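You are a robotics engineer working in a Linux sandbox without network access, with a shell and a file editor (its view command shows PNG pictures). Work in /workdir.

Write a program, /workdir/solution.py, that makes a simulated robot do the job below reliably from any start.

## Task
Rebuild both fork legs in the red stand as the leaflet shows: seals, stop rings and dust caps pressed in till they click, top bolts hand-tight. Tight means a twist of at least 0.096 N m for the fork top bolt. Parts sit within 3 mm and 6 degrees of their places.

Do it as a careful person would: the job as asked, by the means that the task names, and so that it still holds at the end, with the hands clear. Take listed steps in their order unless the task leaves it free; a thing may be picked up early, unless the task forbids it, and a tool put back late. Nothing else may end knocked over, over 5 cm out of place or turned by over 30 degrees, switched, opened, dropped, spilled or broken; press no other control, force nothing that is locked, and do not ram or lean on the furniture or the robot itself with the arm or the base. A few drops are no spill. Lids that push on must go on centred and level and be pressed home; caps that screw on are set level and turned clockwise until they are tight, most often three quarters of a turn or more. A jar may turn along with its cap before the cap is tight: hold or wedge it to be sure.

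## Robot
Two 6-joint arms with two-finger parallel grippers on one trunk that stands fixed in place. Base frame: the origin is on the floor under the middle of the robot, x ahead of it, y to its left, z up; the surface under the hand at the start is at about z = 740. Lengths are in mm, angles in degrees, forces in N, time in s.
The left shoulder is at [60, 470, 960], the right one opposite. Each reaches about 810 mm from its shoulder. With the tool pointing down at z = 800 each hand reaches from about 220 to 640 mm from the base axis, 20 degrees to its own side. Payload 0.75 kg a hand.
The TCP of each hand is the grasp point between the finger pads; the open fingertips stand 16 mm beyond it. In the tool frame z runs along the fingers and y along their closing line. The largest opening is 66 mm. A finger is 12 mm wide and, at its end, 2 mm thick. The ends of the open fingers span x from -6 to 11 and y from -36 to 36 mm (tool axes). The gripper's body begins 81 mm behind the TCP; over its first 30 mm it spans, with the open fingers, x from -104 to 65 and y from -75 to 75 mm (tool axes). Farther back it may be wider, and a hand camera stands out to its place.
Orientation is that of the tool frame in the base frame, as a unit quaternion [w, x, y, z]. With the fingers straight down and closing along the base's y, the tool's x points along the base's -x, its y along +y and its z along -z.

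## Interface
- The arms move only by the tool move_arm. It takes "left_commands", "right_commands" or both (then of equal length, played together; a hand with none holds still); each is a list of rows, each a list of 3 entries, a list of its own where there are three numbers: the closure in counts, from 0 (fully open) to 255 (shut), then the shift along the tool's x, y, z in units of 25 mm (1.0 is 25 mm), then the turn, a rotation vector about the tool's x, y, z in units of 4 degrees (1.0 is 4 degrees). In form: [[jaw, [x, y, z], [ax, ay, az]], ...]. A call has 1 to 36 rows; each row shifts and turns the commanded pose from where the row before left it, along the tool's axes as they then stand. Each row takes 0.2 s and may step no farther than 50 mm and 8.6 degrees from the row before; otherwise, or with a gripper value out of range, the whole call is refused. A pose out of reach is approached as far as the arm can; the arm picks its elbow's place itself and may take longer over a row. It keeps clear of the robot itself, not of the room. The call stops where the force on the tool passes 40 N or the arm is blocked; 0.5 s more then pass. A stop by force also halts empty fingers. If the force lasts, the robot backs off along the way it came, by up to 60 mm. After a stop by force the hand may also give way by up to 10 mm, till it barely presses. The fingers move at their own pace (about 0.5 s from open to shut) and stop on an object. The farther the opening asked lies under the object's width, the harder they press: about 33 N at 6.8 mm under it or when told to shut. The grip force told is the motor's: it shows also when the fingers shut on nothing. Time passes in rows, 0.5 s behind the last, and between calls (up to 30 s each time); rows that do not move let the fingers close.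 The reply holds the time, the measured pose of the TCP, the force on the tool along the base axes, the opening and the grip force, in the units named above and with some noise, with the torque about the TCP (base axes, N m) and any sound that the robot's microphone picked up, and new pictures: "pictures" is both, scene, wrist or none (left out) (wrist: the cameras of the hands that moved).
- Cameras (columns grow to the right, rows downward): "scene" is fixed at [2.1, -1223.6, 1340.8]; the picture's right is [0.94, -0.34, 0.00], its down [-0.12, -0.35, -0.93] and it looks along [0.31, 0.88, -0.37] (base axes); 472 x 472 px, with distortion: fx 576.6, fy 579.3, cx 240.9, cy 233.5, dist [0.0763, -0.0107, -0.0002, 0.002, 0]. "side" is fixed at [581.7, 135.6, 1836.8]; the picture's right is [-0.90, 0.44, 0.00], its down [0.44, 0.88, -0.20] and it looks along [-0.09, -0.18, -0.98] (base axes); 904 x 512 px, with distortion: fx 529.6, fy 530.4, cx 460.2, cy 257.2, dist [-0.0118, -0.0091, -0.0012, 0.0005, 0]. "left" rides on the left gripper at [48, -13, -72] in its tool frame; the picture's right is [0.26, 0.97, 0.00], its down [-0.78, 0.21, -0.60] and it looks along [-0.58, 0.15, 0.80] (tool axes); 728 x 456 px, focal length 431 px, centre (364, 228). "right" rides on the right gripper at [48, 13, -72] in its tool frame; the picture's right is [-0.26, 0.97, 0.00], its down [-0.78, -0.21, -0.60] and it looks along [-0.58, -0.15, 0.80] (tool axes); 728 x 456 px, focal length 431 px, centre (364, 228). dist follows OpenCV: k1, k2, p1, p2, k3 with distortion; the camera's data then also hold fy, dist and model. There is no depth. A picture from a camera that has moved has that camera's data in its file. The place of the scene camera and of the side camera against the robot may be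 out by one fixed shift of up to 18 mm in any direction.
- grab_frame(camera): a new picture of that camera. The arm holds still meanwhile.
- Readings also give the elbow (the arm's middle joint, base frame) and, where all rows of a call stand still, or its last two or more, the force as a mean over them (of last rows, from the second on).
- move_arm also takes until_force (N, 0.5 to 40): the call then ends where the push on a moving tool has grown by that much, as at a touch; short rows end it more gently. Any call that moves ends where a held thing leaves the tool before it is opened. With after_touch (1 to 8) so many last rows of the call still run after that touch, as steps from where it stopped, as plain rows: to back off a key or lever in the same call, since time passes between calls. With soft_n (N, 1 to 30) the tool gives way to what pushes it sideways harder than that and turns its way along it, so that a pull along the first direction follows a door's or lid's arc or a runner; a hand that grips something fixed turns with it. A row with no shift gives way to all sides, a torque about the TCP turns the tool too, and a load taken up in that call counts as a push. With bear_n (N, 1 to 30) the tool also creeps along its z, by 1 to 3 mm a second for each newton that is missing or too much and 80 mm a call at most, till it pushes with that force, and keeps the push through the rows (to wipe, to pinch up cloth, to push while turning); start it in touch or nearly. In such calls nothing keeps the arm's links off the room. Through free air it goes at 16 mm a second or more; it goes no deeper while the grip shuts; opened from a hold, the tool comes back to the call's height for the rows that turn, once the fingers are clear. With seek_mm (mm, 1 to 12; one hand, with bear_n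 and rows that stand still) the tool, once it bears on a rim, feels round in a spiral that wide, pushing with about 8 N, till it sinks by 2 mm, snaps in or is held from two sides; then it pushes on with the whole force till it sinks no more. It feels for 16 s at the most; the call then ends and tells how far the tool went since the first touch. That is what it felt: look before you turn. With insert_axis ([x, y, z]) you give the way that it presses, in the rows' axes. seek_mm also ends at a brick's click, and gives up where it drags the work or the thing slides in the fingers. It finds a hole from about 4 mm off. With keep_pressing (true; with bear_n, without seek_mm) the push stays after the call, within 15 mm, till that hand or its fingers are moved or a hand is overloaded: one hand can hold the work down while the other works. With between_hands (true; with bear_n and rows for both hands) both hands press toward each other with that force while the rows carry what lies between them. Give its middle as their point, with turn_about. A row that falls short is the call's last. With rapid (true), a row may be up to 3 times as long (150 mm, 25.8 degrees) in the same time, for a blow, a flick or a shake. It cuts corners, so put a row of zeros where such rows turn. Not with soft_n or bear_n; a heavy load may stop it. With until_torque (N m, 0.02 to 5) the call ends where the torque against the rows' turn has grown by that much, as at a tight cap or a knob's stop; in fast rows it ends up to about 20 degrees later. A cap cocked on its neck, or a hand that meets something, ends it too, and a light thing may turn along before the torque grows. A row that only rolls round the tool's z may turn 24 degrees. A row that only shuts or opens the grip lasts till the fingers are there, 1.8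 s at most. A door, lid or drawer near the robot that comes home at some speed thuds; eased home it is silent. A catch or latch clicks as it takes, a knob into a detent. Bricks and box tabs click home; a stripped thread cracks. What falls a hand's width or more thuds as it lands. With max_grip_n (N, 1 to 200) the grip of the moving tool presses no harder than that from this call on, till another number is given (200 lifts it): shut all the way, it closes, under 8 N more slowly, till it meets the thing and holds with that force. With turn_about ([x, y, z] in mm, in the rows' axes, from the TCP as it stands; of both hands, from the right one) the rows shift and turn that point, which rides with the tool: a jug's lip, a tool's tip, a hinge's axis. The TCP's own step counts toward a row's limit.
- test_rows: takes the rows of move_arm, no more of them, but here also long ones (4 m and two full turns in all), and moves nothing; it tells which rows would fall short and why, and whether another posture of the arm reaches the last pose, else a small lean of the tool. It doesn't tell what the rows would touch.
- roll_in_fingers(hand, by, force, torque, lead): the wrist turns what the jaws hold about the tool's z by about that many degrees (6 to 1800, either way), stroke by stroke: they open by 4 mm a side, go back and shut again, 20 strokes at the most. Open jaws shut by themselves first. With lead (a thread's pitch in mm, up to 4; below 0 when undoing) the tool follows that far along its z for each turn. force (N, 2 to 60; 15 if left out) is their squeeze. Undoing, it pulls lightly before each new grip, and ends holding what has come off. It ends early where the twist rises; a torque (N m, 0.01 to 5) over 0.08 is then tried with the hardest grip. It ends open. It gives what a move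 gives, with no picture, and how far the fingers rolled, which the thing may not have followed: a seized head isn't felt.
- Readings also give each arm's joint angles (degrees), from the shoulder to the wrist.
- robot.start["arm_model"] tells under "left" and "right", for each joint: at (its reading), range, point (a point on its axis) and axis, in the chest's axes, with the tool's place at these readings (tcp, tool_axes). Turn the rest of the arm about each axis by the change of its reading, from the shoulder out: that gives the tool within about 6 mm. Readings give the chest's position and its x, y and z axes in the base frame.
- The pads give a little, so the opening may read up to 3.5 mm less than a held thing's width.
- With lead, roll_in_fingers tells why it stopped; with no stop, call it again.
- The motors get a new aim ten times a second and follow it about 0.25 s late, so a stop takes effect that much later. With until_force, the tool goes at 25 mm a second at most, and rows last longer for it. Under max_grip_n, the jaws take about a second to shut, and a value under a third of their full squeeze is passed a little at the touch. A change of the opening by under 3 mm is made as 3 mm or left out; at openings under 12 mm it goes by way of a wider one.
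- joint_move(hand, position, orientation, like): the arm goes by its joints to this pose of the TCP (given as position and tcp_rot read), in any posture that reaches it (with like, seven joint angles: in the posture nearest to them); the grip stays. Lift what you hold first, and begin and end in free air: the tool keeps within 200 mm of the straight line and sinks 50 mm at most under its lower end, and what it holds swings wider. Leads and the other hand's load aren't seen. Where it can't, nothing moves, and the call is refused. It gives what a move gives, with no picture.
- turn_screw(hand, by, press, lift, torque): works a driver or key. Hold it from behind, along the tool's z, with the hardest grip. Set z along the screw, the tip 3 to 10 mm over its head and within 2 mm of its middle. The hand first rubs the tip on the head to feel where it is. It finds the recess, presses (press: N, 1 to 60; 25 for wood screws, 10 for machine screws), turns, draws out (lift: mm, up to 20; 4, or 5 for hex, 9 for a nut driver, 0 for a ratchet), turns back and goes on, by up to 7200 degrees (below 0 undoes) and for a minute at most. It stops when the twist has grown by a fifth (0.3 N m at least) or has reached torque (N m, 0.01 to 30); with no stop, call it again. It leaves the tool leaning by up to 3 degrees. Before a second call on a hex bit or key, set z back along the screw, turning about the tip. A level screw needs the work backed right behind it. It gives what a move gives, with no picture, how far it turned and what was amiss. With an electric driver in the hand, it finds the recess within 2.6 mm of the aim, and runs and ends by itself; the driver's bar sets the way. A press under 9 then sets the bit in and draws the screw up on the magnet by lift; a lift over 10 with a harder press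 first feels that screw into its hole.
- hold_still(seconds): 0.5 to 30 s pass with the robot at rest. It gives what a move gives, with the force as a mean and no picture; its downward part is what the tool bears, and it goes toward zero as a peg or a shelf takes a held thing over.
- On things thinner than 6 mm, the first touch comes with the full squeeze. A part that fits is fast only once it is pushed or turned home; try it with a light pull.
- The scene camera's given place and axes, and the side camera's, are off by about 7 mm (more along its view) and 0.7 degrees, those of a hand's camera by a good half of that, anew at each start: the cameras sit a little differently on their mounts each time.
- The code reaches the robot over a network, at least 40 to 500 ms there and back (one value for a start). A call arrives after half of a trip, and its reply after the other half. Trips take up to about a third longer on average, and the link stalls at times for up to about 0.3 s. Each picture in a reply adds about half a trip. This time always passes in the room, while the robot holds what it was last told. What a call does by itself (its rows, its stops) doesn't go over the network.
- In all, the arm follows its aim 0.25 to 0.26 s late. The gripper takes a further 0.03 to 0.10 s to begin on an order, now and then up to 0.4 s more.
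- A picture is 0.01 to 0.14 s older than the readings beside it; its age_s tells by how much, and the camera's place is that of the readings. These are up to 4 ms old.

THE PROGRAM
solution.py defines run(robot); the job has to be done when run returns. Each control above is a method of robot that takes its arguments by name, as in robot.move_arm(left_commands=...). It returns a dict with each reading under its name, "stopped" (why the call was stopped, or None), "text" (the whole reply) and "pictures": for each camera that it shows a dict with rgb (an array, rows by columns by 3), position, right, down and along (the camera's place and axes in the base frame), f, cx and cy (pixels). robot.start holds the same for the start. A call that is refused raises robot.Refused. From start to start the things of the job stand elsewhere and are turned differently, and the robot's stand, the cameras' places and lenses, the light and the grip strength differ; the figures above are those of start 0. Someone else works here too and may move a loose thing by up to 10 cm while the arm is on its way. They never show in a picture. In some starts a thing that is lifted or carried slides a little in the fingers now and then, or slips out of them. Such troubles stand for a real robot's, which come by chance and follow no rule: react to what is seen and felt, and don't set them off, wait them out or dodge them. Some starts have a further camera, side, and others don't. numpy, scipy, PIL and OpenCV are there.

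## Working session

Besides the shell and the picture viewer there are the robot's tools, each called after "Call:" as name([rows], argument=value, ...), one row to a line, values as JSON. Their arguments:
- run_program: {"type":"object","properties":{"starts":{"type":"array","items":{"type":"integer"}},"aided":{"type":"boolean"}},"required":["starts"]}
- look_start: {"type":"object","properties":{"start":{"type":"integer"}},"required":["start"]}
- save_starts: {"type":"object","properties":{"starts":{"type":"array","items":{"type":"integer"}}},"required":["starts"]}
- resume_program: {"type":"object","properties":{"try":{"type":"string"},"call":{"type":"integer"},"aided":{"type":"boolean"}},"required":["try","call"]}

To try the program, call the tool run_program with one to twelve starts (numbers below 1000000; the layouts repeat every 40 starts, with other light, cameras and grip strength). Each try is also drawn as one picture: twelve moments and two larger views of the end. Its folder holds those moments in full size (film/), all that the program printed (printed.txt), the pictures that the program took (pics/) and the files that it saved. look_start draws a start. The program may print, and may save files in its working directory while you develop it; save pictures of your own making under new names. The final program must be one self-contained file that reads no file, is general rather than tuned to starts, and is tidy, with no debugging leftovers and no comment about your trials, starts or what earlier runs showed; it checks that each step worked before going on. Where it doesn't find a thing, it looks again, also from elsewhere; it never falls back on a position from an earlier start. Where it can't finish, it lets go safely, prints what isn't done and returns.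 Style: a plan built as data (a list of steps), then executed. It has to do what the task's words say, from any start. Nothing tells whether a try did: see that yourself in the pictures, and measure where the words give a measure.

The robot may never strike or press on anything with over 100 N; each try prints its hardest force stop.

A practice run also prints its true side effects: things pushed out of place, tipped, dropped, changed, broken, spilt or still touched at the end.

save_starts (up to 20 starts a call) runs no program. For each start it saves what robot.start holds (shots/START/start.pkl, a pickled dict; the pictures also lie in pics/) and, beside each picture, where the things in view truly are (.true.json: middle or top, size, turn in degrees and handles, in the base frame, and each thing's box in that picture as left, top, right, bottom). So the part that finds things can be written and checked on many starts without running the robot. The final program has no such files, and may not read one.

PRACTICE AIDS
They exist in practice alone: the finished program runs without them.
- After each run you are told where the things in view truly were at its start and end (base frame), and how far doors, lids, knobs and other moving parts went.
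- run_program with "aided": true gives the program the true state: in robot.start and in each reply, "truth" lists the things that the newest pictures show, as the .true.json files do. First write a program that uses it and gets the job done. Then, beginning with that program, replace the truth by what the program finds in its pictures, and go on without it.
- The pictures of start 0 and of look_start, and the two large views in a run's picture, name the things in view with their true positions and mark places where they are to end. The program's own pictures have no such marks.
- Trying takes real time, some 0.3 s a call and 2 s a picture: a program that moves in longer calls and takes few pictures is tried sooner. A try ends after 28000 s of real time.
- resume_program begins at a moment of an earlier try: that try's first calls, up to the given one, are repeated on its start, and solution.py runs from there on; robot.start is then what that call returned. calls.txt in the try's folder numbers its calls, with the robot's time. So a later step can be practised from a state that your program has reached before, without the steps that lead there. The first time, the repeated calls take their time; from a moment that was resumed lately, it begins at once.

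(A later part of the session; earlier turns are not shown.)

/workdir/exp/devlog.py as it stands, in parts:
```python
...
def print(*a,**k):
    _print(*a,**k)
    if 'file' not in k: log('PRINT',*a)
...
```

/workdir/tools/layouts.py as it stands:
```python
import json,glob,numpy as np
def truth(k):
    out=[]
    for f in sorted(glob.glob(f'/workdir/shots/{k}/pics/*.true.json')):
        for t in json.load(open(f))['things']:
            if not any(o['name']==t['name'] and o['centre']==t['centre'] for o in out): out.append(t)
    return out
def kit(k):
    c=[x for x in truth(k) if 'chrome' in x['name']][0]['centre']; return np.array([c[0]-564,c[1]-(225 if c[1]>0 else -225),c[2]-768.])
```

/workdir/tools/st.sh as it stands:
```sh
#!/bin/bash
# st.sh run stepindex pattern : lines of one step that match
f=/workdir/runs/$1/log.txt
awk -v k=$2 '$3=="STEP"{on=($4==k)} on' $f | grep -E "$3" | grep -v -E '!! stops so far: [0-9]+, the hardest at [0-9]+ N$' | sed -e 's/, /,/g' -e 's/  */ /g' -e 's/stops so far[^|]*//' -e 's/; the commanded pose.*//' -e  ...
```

```bash
cd /workdir; awk '$3=="STEP"{on=($4==10)} on' runs/051_start69/log.txt | grep -E 'push|!!|PRINT|< enter|glide left|travel left|refit.*seal' | sed -e 's/, /,/g' -e 's/  */ /g' -e 's/stops so far[^|]*//' -e 's/; the commanded pose.*//' -e 's/\.0\b//g' -e 's/ -> None//' | awk '$1>735' | cut -c1-200 | head -70;  W=230 tools/st.sh 051_start59 10 'refit.*driver|PRINT|fit.*driver' | head -5
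```

```text
 740 2278 < enter -> True 
 744 2291 travel left | q [-45,35,64,-5,29,-127] gap 66/0 F [6,-7,0] miss [0.1,0.2,0.1,-0.2,-0.3,0.4]
 745 2292 refit (v319 v320) seal -> (seal@[464.1,61.2,952.3]^[10.3,-11.6,55.2] 0.53) TRUE [465,60,948] tilt 0 yaw 164
 745 2292 refit (v319 v320) seal -> (seal@[465.2,59.1,949]^[9.6,-1.4,56.5] 0.55) TRUE [465,60,948] tilt 0 yaw 164
 745 2292 refit (v319 v320) seal -> (seal@[466.3,59.2,959.5]^[7.1,-9.9,56] 0.50) TRUE [465,60,948] tilt 0 yaw 164
 745 2292 refit (v319) seal -> (seal@[465.5,59.3,947.3]^[1.8,-0.3,57.3] 0.59) TRUE [465,60,948] tilt 0 yaw 164
 748 2313 travel left | q [-68,44,80,73,31,85] gap 51/0 F [-1,-1,-1] miss [-0,0,0,0.3,0.4,-0.1]
 750 2316 glide left miss [-0.3,0.4,1.1] | q [-66,52,72,76,29,84] gap 51/0.1 F [1,-2,-2]
 752 2320 glide left miss [-0.2,0.7,-1.4] | q [-65,59,64,73,29,88] gap 51/0.1 F [-5,11,3]
 756 2328 glide left miss [-0.3,-0.7,-3.5] | q [-65,54,65,67,30,95] gap 34.8/33.2 F [0,-2,-4] held [336,-0.2,822]^[0.6,-0.5,57.3]
 758 2335 travel left | q [-49,45,44,18,40,157] gap 34.8/32.8 F [15,-18,5] held [463.5,58.7,1020.3]^[0.2,0.4,57.3] miss [-0,-0.2,-0.1,-0.7,0,0.3]
 761 2344 glide left miss [1.2,1.2,-0.2] | q [-48,45,48,19,36,156] gap 34.8/32.7 F [-4,4,-4] held [466.2,61.2,999.3]^[0.2,0.2,57.3]
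 767 2356 < enter -> True 
 768 2359 glide left miss [0.2,-0.8,2.7] | q [-49,46,50,22,34,154] gap 34.8/33 F [9,-10,2] held [465.1,59.2,984.7]^[-0.3,0.1,57.3]
 770 2362 !! stopped in row 2 (left hand): the force on the tool passed its limit at 40 N (the readings are from after the stop)
 770 2362 push [-2,4,5] z954.6 [4,-6,3] z954.8
 771 2365 glide left miss [0.3,0.5,-4.6] | q [-49,46,44,19,41,157] gap 34.8/32.8 F [2,-2,-2] held [464.4,61.7,1014.4]^[0.9,-0.2,57.3]
 773 2376 travel left | q [-65,54,65,65,31,97] gap 34.8/33.4 F [1,-4,-1] held [337.1,0.8,826.4]^[0,-1,57.3] miss [-0,0,-0.1,0.7,0.3,-0.2]
 775 2380 glide left miss [1,0.3,2.2] | q [-64,58,63,64,29,96] gap 34.8/33.2 F [-3,7,1] held [337,0.6,788.6]^[0.2,-0.6,57.3]
 780 2390 PRINT left leg,oil seal pressed till it clicks: the seal does not click
 781 2396 travel left | q [-49,36,62,19,32,156] gap 65.6/0.1 F [-1,0,-1] miss [-0.3,-0.1,-0.4,0,-0,0.1]
 782 2396 refit (v334) seal -> (seal@[465.1,61,965.3]^[16.5,-11.1,53.7] 0.58) TRUE [465,60,948] tilt 0 yaw 163
 782 2396 refit (v334) seal -> (seal@[465.5,59.4,956.9]^[20.2,-10.5,52.6] 0.65) TRUE [465,60,948] tilt 0 yaw 163
 782 2396 refit (v334) seal -> (seal@[464.9,59.6,961.4]^[21.2,7.1,52.8] 0.54) TRUE [465,60,948] tilt 0 yaw 163
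 783 2401 travel left | q [-52,46,55,66,28,108] gap 21.6/0.1 F [-3,5,-2] miss [-0.1,0,-0.1,-0.6,0,0.8]
 785 2404 glide left miss [0.3,-0.7,2.5] | q [-52,47,56,72,26,101] gap 21.6/0.2 F [6,-6,0]
 792 2420 glide left miss [0.6,0.1,-7.1] | q [-52,47,55,67,28,107] gap 21.6/0.1 F [-7,11,-4]
 793 2423 travel left | q [-49,36,63,20,32,156] gap 66/0.1 F [-2,2,-4] miss [-0.1,0.3,-0.2,0.4,0.1,-0.3]
 794 2424 refit (v336) seal -> (seal@[465.9,59.1,959.9]^[11.8,-3.8,55.9] 0.59) TRUE [465,60,948] tilt 0 yaw 163
 794 2424 refit (v336) seal -> (seal@[466.5,58.5,955.5]^[17.6,4.5,54.3] 0.57) TRUE [465,60,948] tilt 0 yaw 163
 794 2424 refit (v336) seal -> (seal@[466.4,58.6,959]^[3.4,-7.1,56.8] 0.55) TRUE [465,60,948] tilt 0 yaw 163
 794 2424 refit (v336) seal -> (seal@[465.5,59.7,947.3]^[0.3,-0,57.3] 0.55) TRUE [465,60,948] tilt 0 yaw 163
 795 2429 travel left | q [-67,45,79,74,31,85] gap 51/0.1 F [1,-6,-2] miss [0.1,-0,-0.4,0.7,0.2,-0.4]
 797 2433 glide left miss [0,2.2,-1.5] | q [-66,53,72,74,29,86] gap 51/0 F [-3,6,0]
 799 2437 glide left miss [1.1,-0.1,0.2] | q [-64,59,64,72,28,89] gap 51/0.1 F [-7,14,3]
 811 2458 glide left miss [-0.5,-0.3,-2.4] | q [-65,54,65,66,30,95] gap 34.8/33.3 F [5,-10,-6] held [336.4,-0.7,823.3]^[0.8,-0.4,57.3]
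 813 2465 travel left | q [-49,45,44,19,40,156] gap 34.8/33.2 F [-5,6,-3] held [463.3,60.6,1019.7]^[0.3,0.1,57.3] miss [-0,-0.4,0.4,-0.3,0.2,-0]
 816 2475 glide left miss [0.5,0.3,-3] | q [-48,45,48,20,35,155] gap 34.8/33.5 F [17,-20,4] held [465.5,60.3,996.5]^[-0,-0.2,57.3]
 824 2490 < enter -> False 
 825 2493 glide left miss [-0.6,-1.7,1.1] | q [-49,46,43,17,40,157] gap 34.8/32.9 F [-15,16,-8] held [465.2,58.1,1014.1]^[1.3,0.4,57.3]
 827 2497 glide left miss [0.7,-1.2,-1.7] | q [-49,46,47,20,36,155] gap 34.8/33.1 F [16,-20,2] held [465.7,58.8,997.8]^[-0.1,0,57.3]
 837 2516 push [16,-19,6] z954.9 [5,-4,0] z956.2
 838 2516 < enter -> True 
 839 2520 glide left miss [-0.8,0.8,4.6] | q [-49,47,45,19,40,157] gap 34.8/32.6 F [11,-12,3] held [464.2,60.8,986.6]^[-0.2,0.3,57.3]
 841 2522 !! stopped in row 2 (left hand): the force on the tool passed its limit at 40 N (the readings are from after the stop)
 841 2522 push [2,1,4] z955.4 [4,-4,1] z955.8
 842 2525 glide left miss [-0,0.9,3.2] | q [-49,47,38,16,47,160] gap 34.8/33.3 F [5,-6,2] held [463.5,62.6,1022.2]^[0.2,0.5,57.3]
 844 2537 travel left | q [-64,55,61,55,33,107] gap 34.8/33.3 F [-7,17,0] held [338.8,-0.2,828.6]^[-0,-1.3,57.3] miss [-0,0.1,-0.7,-0.1,0.8,0.8]
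 846 2541 glide left miss [2,0.1,1] | q [-64,59,59,54,31,107] gap 34.8/32.8 F [-1,5,-2] held [338.9,-0.2,787.6]^[0.2,-0.6,57.3]
 851 2551 PRINT left leg,oil seal pressed till it clicks: the seal does not click
 852 2557 travel left | q [-49,35,62,19,32,156] gap 65.8/0 F [-1,1,0] miss [-0.1,-0.4,-0.1,0.2,0,-0.4]
 853 2558 refit (v358) seal -> (seal@[466.1,58.7,959]^[10.3,-4.9,56.2] 0.57) TRUE [465,60,948] tilt 0 yaw 163
 853 2558 refit (v358) seal -> (seal@[465.2,59.6,956.3]^[17.4,-18.8,51.3] 0.67) TRUE [465,60,948] tilt 0 yaw 163
 853 2558 refit (v358) seal -> (seal@[464,59.8,960.7]^[0.6,-24.7,51.7] 0.62) TRUE [465,60,948] tilt 0 yaw 163
 854 2562 travel left | q [-52,46,55,67,27,106] gap 21.8/0 F [2,-3,-1] miss [0.1,-0.1,0.4,0.2,-0.3,-0.4]
 856 2566 glide left miss [-0.6,-0.3,2] | q [-52,47,57,72,26,101] gap 21.8/0.2 F [6,-8,-1]
 862 2580 glide left miss [0.3,0.1,-4.9] | q [-52,46,55,66,28,107] gap 21.8/0.1 F [-9,13,-3]
 863 2584 travel left | q [-49,36,63,20,32,156] gap 66/0 F [7,-8,0] miss [0,0.4,-0,0.2,-0.2,-0.2]
 864 2584 refit (v360) seal -> (seal@[465.4,59.4,956.8]^[16.8,-15.8,52.5] 0.70) TRUE [465,60,948] tilt 0 yaw 163
 864 2584 refit (v360) seal -> (seal@[464.2,59.8,959.3]^[-2,-21.6,53] 0.61) TRUE [465,60,948] tilt 0 yaw 163
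 864 2584 refit (v360) seal -> (seal@[463.7,60,953.8]^[16.7,2.6,54.8] 0.55) TRUE [465,60,948] tilt 0 yaw 163
 865 2589 travel left | q [-68,44,80,74,31,84] gap 51/0 F [1,-6,-2] miss [-0.1,-0.4,0.2,0.5,0.1,-0.3]
 867 2593 glide left miss [-1.1,0.8,-2.5] | q [-66,53,72,74,29,85] gap 51/0 F [-4,8,1]
 869 2597 glide left miss [-0.2,1.2,-2.1] | q [-64,59,64,72,29,89] gap 51/0 F [-3,6,0]
 873 2605 glide left miss [0.5,-1.1,-1.4] | q [-64,54,65,66,30,95] gap 34.8/33.1 F [4,-8,-4] held [338.3,-1.1,824.7]^[0.4,-0,57.3]
 875 2612 travel left | q [-49,45,44,18,41,158] gap 34.8/32.8 F [-13,14,-6] held [463.3,60.8,1016.8]^[0.6,-0.1,57.3] miss [0,-0.3,0.4,-0.6,0.3,0.3]
 878 2622 glide left miss [0.8,-0.6,-2.8] | q [-48,45,48,19,35,155] gap 34.8/33 F [4,-4,-2] held [465.8,59.4,996.7]^[0,0.1,57.3]
 889 2641 < enter -> True 
 890 2645 glide left miss [0.3,-0.6,3.3] | q [-49,45,50,22,34,154] gap 34.8/33.1 F [-10,13,-4] held [465.3,59.4,985.3]^[-0.3,0.1,57.3]
 893 2648 !! heard: snap | stopped in row 2 (left hand): the force on the tool passed its limit at 40 N (the readings are from after the stop)
1082  fit (v385) driver moved [0.5,-1.7,1] turn 0.3 share 0.70 152
1082  refit (v385) driver -> (driver@[337.2,-2.3,781.2]^[-0.1,-1.1] 0.49)
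1084  fit (v386) driver moved [0.1,-0.2,-0.8] turn 0.8 share 0.59 135
1084  refit (v386) driver -> (driver@[337.2,-2.5,780.4]^[-0,-0.4] 0.22)
1084  PRINT right leg,oil seal pressed till it clicks: the driver is not where it was
```

```bash
cd /workdir; for r in 044_start29 044_start28 044_start6 044_start4 044_start12 051_start69 051_start44 051_start40; do for s in 3 12; do echo -n "$r $s: "; awk -v k=$s '$3=="STEP"{on=($4==k)} on' runs/$r/log.txt | grep -E 'plan_pick|find_in_hand|travel.*held' | head -6 | sed -e 's/, /,/g' -e 's/  */ /g' -e 's/ tip.*//' -e 's/.*plan_pick.*-> //' -e 's/.*find_in_hand.*\^/ ^/' -e 's/.*travel.*| q/ q/' -e 's/ gap 25.*//' | uniq | tr '\n' ' '; echo; done; done 2>/dev/null | cut -c1-220; cd tools; python3 - <<'E'
from layouts import *
print(sorted(set((t['name'][-6:],round(t['tilt']/10)*10) for k in range(40) for t in truth(k) if t['name'] in ('spring spacer','fork oil seal','fork dust cap','fork top bolt'))))
E
```

```text
044_start29 3: cost 2.2 gap 42 tilt 66 roll 180   ^[-0.1,-57.3,0.2]  q [47,21,72,-62,60,-101]  ^[-1.8,0.3,57.3]  ^[0.0,-0.3,57.3]  ^[0.1,-0.2,57.3] 
044_start29 12: cost 13.8 gap 42 tilt 74 roll 180   ^[-4.0,56.2,10.3]  q [-22,52,65,-31,27,101]  ^[-1.3,57.2,3.3] 
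044_start28 3: cost 4.4 gap 42 tilt 74 roll 180   ^[-0.0,-57.3,0.4]  q [48,23,74,-72,50,-96]  ^[0.4,-0.3,57.3]  ^[-0.4,-0.5,57.3]  ^[-0.0,-0.2,57.3] 
044_start28 12: cost 8.8 gap 42 tilt 70 roll 180   ^[-0.5,57.3,0.5]  q [-35,31,61,-49,32,-127]  ^[-0.1,-0.8,57.3]  ^[-0.4,0.0,57.3]  ^[-0.0,-0.4,57.3] 
044_start6 3: cost 5.1 gap 42 tilt 74 roll 180   ^[0.2,57.3,0.3]  q [-29,24,74,-72,35,-97]  ^[-0.7,-0.2,57.3]  ^[0.0,-0.1,57.3]  ^[-0.2,-0.5,57.3] 
044_start6 12: cost 5.5 gap 42 tilt 74 roll 180   ^[-0.1,-57.3,0.7]  q [50,24,74,-74,33,-98]  ^[0.5,0.7,57.3]  ^[-0.6,-0.3,57.3]  ^[-0.2,-0.0,57.3] 
044_start4 3: cost 0.3 gap 42 tilt 62 roll 180   ^[0.0,-57.3,0.4]  q [52,18,74,-59,69,-100]  ^[-0.0,-0.4,57.3]  ^[-0.4,-0.3,57.3]  ^[-0.7,-0.5,57.3] 
044_start4 12: cost 4.7 gap 42 tilt 66 roll 180   ^[0.6,57.3,0.5]  q [-41,30,58,-41,34,-139]  ^[-1.2,0.6,57.3]  ^[0.3,-0.6,57.3]  ^[0.1,0.2,57.3] 
044_start12 3: cost 0.6 gap 42 tilt 62 roll 180   ^[-0.0,-57.3,0.4]  q [52,20,71,-55,61,-105]  ^[-0.1,-0.3,57.3]  ^[0.1,-0.2,57.3]  ^[-0.1,-0.2,57.3] 
044_start12 12: cost 1.2 gap 42 tilt 66 roll 180   ^[0.0,57.3,0.3]  q [-54,23,71,52,33,123]  ^[-0.1,-0.2,57.3]  ^[-0.0,-0.2,57.3]  ^[-0.2,0.3,57.3] 
051_start69 3: cost 1.8 gap 42 tilt 66 roll 180   ^[0.2,-57.3,0.1]  q [47,21,73,-62,59,-101]  ^[-0.1,-0.2,57.3]  ^[-0.3,0.1,57.3]  ^[0.0,-0.1,57.3] 
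051_start69 12: cost 13.2 gap 42 tilt 74 roll 180   ^[-2.5,56.8,7.2]  q [-49,45,23,16,47,165]  ^[-0.6,-0.4,57.3] 
051_start44 3: cost 0.3 gap 42 tilt 62 roll 180   ^[0.3,-57.3,0.3]  q [52,18,74,-59,69,-100]  ^[-0.1,-0.2,57.3]  ^[0.0,-0.1,57.3]  ^[-0.4,-0.1,57.3] 
051_start44 12: cost 4.1 gap 42 tilt 62 roll 180   ^[0.0,57.3,0.6]  q [-51,31,56,17,34,155]  ^[-0.4,0.0,57.3]  ^[-0.3,-0.1,57.3]  ^[-0.1,-0.2,57.3] 
051_start40 3: cost 0.1 gap 42 tilt 62 roll 180   ^[0.1,57.3,0.4]  q [-30,20,73,-57,61,-103]  ^[0.0,-0.6,57.3]  ^[-0.5,-0.1,57.3]  ^[-0.3,0.4,57.3] 
051_start40 12: cost 0.1 gap 42 tilt 62 roll 180   ^[0.0,-57.3,0.0]  q [60,19,73,-57,60,-108]  ^[0.3,0.2,57.3]  ^[0.2,0.2,57.3]  ^[-0.1,-0.2,57.3] 
[('l seal', 0), ('l seal', 20), ('l seal', 30), ('p bolt', 0), ('p bolt', 100), ('p bolt', 110), ('spacer', 0), ('spacer', 90), ('st cap', 0), ('st cap', 20), ('st cap', 30)]
```

```bash
cd /workdir; wc -l src/*.py; cat src/00*.py src/10_geometry.py src/15_shapes.py
```

```text
   168 src/10_geometry.py
   101 src/15_shapes.py
    85 src/20_world.py
   394 src/30_arm.py
   245 src/40_vision.py
   157 src/50_calibration.py
   141 src/55_looking.py
   154 src/60_parts.py
   130 src/65_grasps.py
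   265 src/70_fetching.py
   407 src/75_fitting.py
   128 src/78_screwing.py
    88 src/80_plan.py
  2463 total
"""Rebuilds two fork legs with two soft arms and their hand cameras.

Lengths are in mm and angles in degrees. All places are given in the frame of the kit (tray and stand), which is
found anew at each start, together with the errors of each arm's joint readings and of its camera mount.
"""
import itertools
from dataclasses import dataclass

import cv2
import numpy as np
from scipy.ndimage import maximum_filter1d
from scipy.optimize import least_squares
from scipy.spatial import ConvexHull
from scipy.spatial.distance import cdist
from scipy.spatial.transform import Rotation

# ---------------------------------------------------------------------------------------------------- geometry

X, Y, Z = np.eye(3)


def unit(v):
    v = np.asarray(v, float)
    return v / (np.linalg.norm(v, axis=-1, keepdims=True) + 1e-12)


def norm(v):
    return np.linalg.norm(v, axis=-1)


def angle_between(a, b):
    return np.degrees(np.arccos(np.clip(np.sum(unit(a) * unit(b), -1), -1, 1)))


def about(axis, degrees):
    """Rotation matrices about the coordinate axis 0, 1 or 2, for one angle or an array of them."""
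    a = np.radians(degrees)
    i, j = (axis + 1) % 3, (axis + 2) % 3
    m = np.zeros(np.shape(a) + (3, 3))
    m[..., axis, axis] = 1
    m[..., i, i] = m[..., j, j] = np.cos(a)
    m[..., j, i] = np.sin(a)
    m[..., i, j] = -np.sin(a)
    return m


def turn(vector):
    return cv2.Rodrigues(np.radians(np.asarray(vector, float)))[0]


def turn_vector(matrix):
    return Rotation.from_matrix(matrix).as_rotvec(degrees=True)


def turn_onto(a, b):
    """The shortest rotation that takes direction a to direction b."""
    return turn(unit(np.cross(a, b)) * angle_between(a, b))


def frame(position=(0, 0, 0), axes=np.eye(3)):
    position, axes = np.asarray(position, float), np.asarray(axes, float)
    m = np.zeros(np.broadcast_shapes(position.shape[:-1], axes.shape[:-2]) + (4, 4))
    m[..., :3, :3], m[..., :3, 3], m[..., 3, 3] = axes, position, 1
    return m


def frame_along(position, axis):
    """A frame whose z is the given axis."""
    z = unit(axis)
    x = unit(np.cross(Y if abs(z[1]) < 0.8 else X, z))
    return frame(position, np.c_[x, np.cross(z, x), z])


def inverse(pose):
    axes = np.swapaxes(pose[..., :3, :3], -1, -2)
    return frame(-(axes @ pose[..., :3, 3:])[..., 0], axes)


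def carry(pose, points):
    return np.asarray(points, float) @ np.swapaxes(pose[..., :3, :3], -1, -2) + (
        pose[:3, 3] if pose.ndim == 2 else pose[:, None, :3, 3])


def shifted(pose, by):
    return frame(pose[..., :3, 3] + by, pose[..., :3, :3])


def blend(a, b, share):
    return frame(a[:3, 3] + share * (b[:3, 3] - a[:3, 3]),
                 a[:3, :3] @ turn(share * turn_vector(a[:3, :3].T @ b[:3, :3])))


def leaning(heading, tilt, roll):
    """Tool axes: the fingers lean from straight down toward a heading; at roll 180 the camera is on top."""
    return about(2, heading) @ about(1, 180 - np.asarray(tilt, float)) @ about(2, roll)


def circle(radius, height=0.0, count=24):
    a = np.arange(count) * 2 * np.pi / count
    return np.c_[radius * np.cos(a), radius * np.sin(a), np.full(count, float(height))]


# ---------------------------------------------------------------------------------------------------- the robot's build

HANDS = ("left", "right")
SIDE = {"left": 1, "right": -1}
SHOULDER = {hand: np.array([60.0, 470 * SIDE[hand], 960]) for hand in HANDS}
UPPER_ARM, FOREARM, WRIST_TO_TCP = np.array([60.0, 0, 300]), 300.0, 199.7
READING_SIGN = {"left": np.array([-1.0, 1, 1, -1, 1, -1]), "right": np.ones(6)}
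JOINT_LOW = np.array([-120.0, -95, 24, -170, 9, -170])
JOINT_HIGH = np.array([120.0, 68, 165, 170, 118, 170])
FULL_GAP = 66.0


def forward(q):
    """Tool pose, elbow and wrist for joint angles, from the shoulder."""
    q = np.asarray(q, float)
    upper = about(2, q[..., 0]) @ about(1, q[..., 1])
    fore = upper @ about(1, q[..., 2])
    elbow = upper @ UPPER_ARM
    wrist = elbow + FOREARM * fore[..., 2]
    axes = fore @ about(2, q[..., 3]) @ about(1, q[..., 4]) @ about(2, q[..., 5])
    return frame(wrist + WRIST_TO_TCP * axes[..., 2], axes), elbow, wrist


def backward(pose):
    """Joint angles (elbow up, wrist bent forward) for tool poses given from the shoulder."""
    axes = pose[..., :3, :3]
    w = pose[..., :3, 3] - WRIST_TO_TCP * axes[..., 2]
    upper, d = norm(UPPER_ARM), norm(w)
    waist = np.degrees(np.arctan2(w[..., 1], w[..., 0]))
    slope = np.degrees(np.arctan2(norm(w[..., :2]), w[..., 2]))
    at_shoulder = np.degrees(np.arccos(np.clip((upper ** 2 + d * d - FOREARM ** 2) / (2 * upper * d), -1, 1)))
    at_wrist = np.degrees(np.arccos(np.clip((FOREARM ** 2 + d * d - upper ** 2) / (2 * FOREARM * d), -1, 1)))
    shoulder = slope - at_shoulder - np.degrees(np.arctan2(UPPER_ARM[0], UPPER_ARM[2]))
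    m = np.swapaxes(about(2, waist) @ about(1, slope + at_wrist), -1, -2) @ axes
    return np.stack([waist, shoulder, slope + at_wrist - shoulder,
                     np.degrees(np.arctan2(m[..., 1, 2], m[..., 0, 2])),
                     np.degrees(np.arccos(np.clip(m[..., 2, 2], -1, 1))),
                     np.degrees(np.arctan2(m[..., 2, 1], -m[..., 2, 0]))], -1)


def joint_room(q):
    """How many degrees the tightest joint has left; below 0 the pose is out of reach."""
    return np.minimum(q - JOINT_LOW, JOINT_HIGH - q).min(-1)


def jacobian(q):
    """Shift (mm) and turn (degrees) of the tool for a degree of each joint."""
    poses = forward(np.vstack([q, q + 1e-3 * np.eye(6)]))[0]
    return 1e3 * np.c_[poses[1:, :3, 3] - poses[0, :3, 3], turn_vector(poses[1:, :3, :3] @ poses[0, :3, :3].T)].T


def finger_balls(gap):
    """Balls (x, y, z, radius) on the faces of both fingers, in the tool frame."""
    tip = np.array([[-1.3, 0, 15.8], [8.5, 0, 15.8], [8.5, 2.2, 15.8], [-1.3, 2.2, 15.8]])
    root = np.array([[-24.0, 6, -47], [24, 6, -47], [21, 27, -47], [-21, 27, -47]])
    rings = [tip + (root - tip) * share for share in (0, 0.08, 0.17, 0.3, 0.45, 0.62, 0.8, 1)]
    one = np.vstack(rings + [(ring + np.roll(ring, 1, 0)) / 2 for ring in rings[3:]])
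    one = np.vstack([np.c_[one, np.zeros(len(one))], [[x, 16, -56, 12] for x in (-16, 0, 17)]]) + [0, gap / 2, 0, 0]
    return np.vstack([one, one * [1, -1, 1, 1]])


BODY_BALLS = np.array(
    [[x, y, -87, 14] for x in (-9, 9) for y in range(-63, 64, 21)]
    + [[x, y, z, 13] for x, z in ((-32, -91), (-52, -98), (-72, -102), (-93, -106), (-102, -112)) for y in (-12, 12)]
    + [[x, y, z, 13] for x, z in ((30, -90), (48, -83), (52, -100), (32, -112)) for y in (-18, 0, 18)]
    + [[0, 0, z, 34] for z in (-125, -155, -185, -205)], float)
# ---------------------------------------------------------------------------------------------------- turned shapes

def line_points(a, b, spacing):
    a, b = np.asarray(a, float), np.asarray(b, float)
    count = max(2, int(norm(b - a) / spacing))
    return a + (b - a) * ((np.arange(count) + 0.5) / count)[:, None], np.tile(unit(b - a), (count, 1))


def joined(pieces):
    return np.vstack([p for p, _ in pieces]), np.vstack([t for _, t in pieces])


class Shape:
    """A body of revolution about z. Its profile lists (radius, height, whether that circle shows as an edge)."""
    CELL = 0.2
    round_up_to = np.inf

    def __init__(self, *profile, pitch=0.0):
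        self.profile, self.pitch = np.array(profile, float), pitch
        self.radius, self.bottom, self.top = self.profile[:, 0].max(), self.profile[:, 1].min(), self.profile[:, 1].max()
        self.length = self.top - self.bottom
        self.spacing = max(1.2, self.length / 60)
        corners = np.rint((self.profile[:, :2] - [0, self.bottom]) / self.CELL).astype(np.int32) + [0, 4]
        solid = np.zeros((corners[:, 1].max() + 5, corners[:, 0].max() + 5), np.uint8)
        self.solid = cv2.erode(cv2.fillPoly(solid, [corners], 1), np.ones((5, 5), np.uint8)) > 0

    def hit(self, eye, points):
        """The height at which the line from the eye to each point meets the body first, or nan. All in the body's frame."""
        way = eye - points
        square, mixed = (way[:, :2] ** 2).sum(1) + 1e-9, (way[:, :2] * points[:, :2]).sum(1)
        root = np.sqrt(np.maximum(mixed ** 2 - square * ((points[:, :2] ** 2).sum(1) - self.radius ** 2), 0))
        ends = np.sort((np.array([self.bottom, self.top]) - points[:, 2:]) / (way[:, 2:] + 1e-9), 1)
        enter = np.maximum(np.maximum((-mixed - root) / square, ends[:, 0]), 0)
        leave = np.minimum(np.minimum((root - mixed) / square, ends[:, 1]), 1)
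        near = leave > enter
        t = enter[near, None] + (leave - enter)[near, None] * np.linspace(1, 0.01, 28) ** 1.5
        p = points[near, None] + t[..., None] * way[near, None]
        rows = np.clip(np.rint((p[..., 2] - self.bottom) / self.CELL).astype(int) + 4, 0, len(self.solid) - 1)
        columns = np.minimum(np.rint(norm(p[..., :2]) / self.CELL).astype(int), self.solid.shape[1] - 1)
        inside = self.solid[rows, columns]
        heights = np.full(len(points), np.nan)
        heights[near] = np.where(inside.any(1), p[np.arange(len(p)), inside.argmax(1), 2], np.nan)
        return heights

    def hides(self, eye, points):
        return np.isfinite(self.hit(eye, points))

    def edges(self, eye):
        """Points and tangents of the circles and outlines that the body itself does not hide from the eye."""
        pieces = []
        for (r, z, shown), (next_r, next_z, _) in zip(self.profile, np.roll(self.profile, -1, 0)):
            if shown:
                points = circle(r, z, 64)
                pieces.append((points, np.cross(Z, points) / r))
            if next_z - z > 1.6 and r > 0 and z < self.round_up_to:
                cosine = (r + (next_r - r) / (next_z - z) * (eye[2] - z)) / (norm(eye[:2]) + 1e-9)
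                for side in (-1, 1) if abs(cosine) < 0.97 else ():
                    out = about(2, side * np.degrees(np.arccos(cosine))) @ unit(eye * [1, 1, 0])
                    pieces.append(line_points(r * out + Z * z, next_r * out + Z * next_z, self.spacing))
        points, tangents = joined(pieces)
        clear = ~self.hides(eye, points)
        return points[clear], tangents[clear]


class HexHeaded(Shape):
    """A turned shape with a chamfered hexagon on top, one corner of it along x."""
    round_up_to, CORNER, CHAMFER, TOP_CORNER = 1.0, 11.2, 1.0, 10.3

    def edges(self, eye):
        foot, shoulder = circle(self.CORNER, 1.5, 6), circle(self.CORNER, self.top - self.CHAMFER, 6)
        top = circle(self.TOP_CORNER, self.top, 6)
        facing = ((eye - foot) * (foot + np.roll(foot, -1, 0)) * [1, 1, 0]).sum(1) > 0
        lines = [(top[k - 1], top[k]) for k in range(6)] + [(shoulder[k - 1], shoulder[k]) for k in range(6)]
        lines += [(foot[k - 1], foot[k]) for k in range(6) if facing[k - 1]]
        lines += [(foot[k], shoulder[k]) for k in range(6) if facing[k] or facing[k - 1]]
        points, tangents = joined([line_points(a, b, self.spacing) for a, b in lines])
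        clear = ~self.hides(eye, points)
        return joined([super().edges(eye), (points[clear], tangents[clear])])


SHAPES = {
    "leg": Shape((13.3, 900, 0), (19, 900, 0), (19, 918, 0), (24, 935, 1), (24, 960.2, 1), (23.3, 961, 0),
                 (20, 961, 1), (19, 959.5, 0), (19, 939.5, 0), (13.3, 939.5, 0)),
    "tube top": Shape((11.05, 1036, 0), (13, 1036, 0), (13, 1065.3, 1), (12.2, 1066, 0), (11.05, 1066, 1)),
    "capped leg": Shape((0, 918, 0), (19, 918, 0), (24, 935, 1), (24, 960.2, 1), (22.5, 962.5, 0), (22.5, 968.3, 1),
                        (16, 973.5, 1), (13, 973.5, 0), (13, 1030, 0), (0, 1030, 0)),
    "driver": Shape((0, -30, 0), (17.7, -30, 1), (17.7, 18, 0), (21, 18, 1), (21, 28.5, 1), (19.25, 30, 1), (0, 30, 0)),
    "washer": Shape((13.9, -0.8, 0), (18, -0.8, 0), (18, 0.8, 1), (13.9, 0.8, 1)),
    "seal": Shape((13.4, -5, 1), (18.5, -5, 1), (18.5, 5, 1), (14.45, 5, 1), (13.4, 3, 0)),
    "ring": Shape((16.9, -0.6, 0), (17.95, -0.6, 0), (17.95, 0, 1), (16.9, 0, 1)),
    "tube": Shape((11, -130, 0), (12.2, -129.6, 1), (13, -128.8, 0), (13.05, -126.3, 1), (13.05, -111, 1), (13, -111, 0),
                  (13, 129.3, 1), (12.2, 130, 0), (11.05, 130, 1)),
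    "cap": Shape((13.5, -8.5, 1), (17.6, -8.5, 1), (18.3, -7.5, 0), (18.3, -2.5, 0), (22.5, -2.5, 1), (22.5, 3.3, 1),
                 (16, 8.5, 1), (13.5, 8.5, 1)),
    "damper": Shape((0, -50, 0), (6.1, -50, 1), (6.1, 38, 0), (10.2, 38, 1), (10.3, 41.5, 1), (10.3, 46.5, 1),
                    (10, 50, 1), (0, 50, 0)),
    "spring": Shape((6.8, -59.4, 0), (8.5, -60, 1), (9, -59, 0), (9, 59.2, 1), (8.5, 60, 0), (6.8, 59.4, 1), pitch=7.5),
    "spacer": Shape((7.2, -13, 1), (10, -13, 1), (10, 13, 1), (7.1, 13, 1)),
    "bolt": HexHeaded((0, -12.5, 0), (9.6, -12.5, 1), (10.42, -11.7, 0), (10.42, -1.2, 0), (13, -1.2, 1), (13, 0.9, 1),
                      (12.3, 1.5, 0), (9.9, 1.5, 0), (9.9, 11.5, 0), (9.0, 12.5, 0), (0, 12.5, 0)),
}cat: 'src/00*.py': No such file or directory
```

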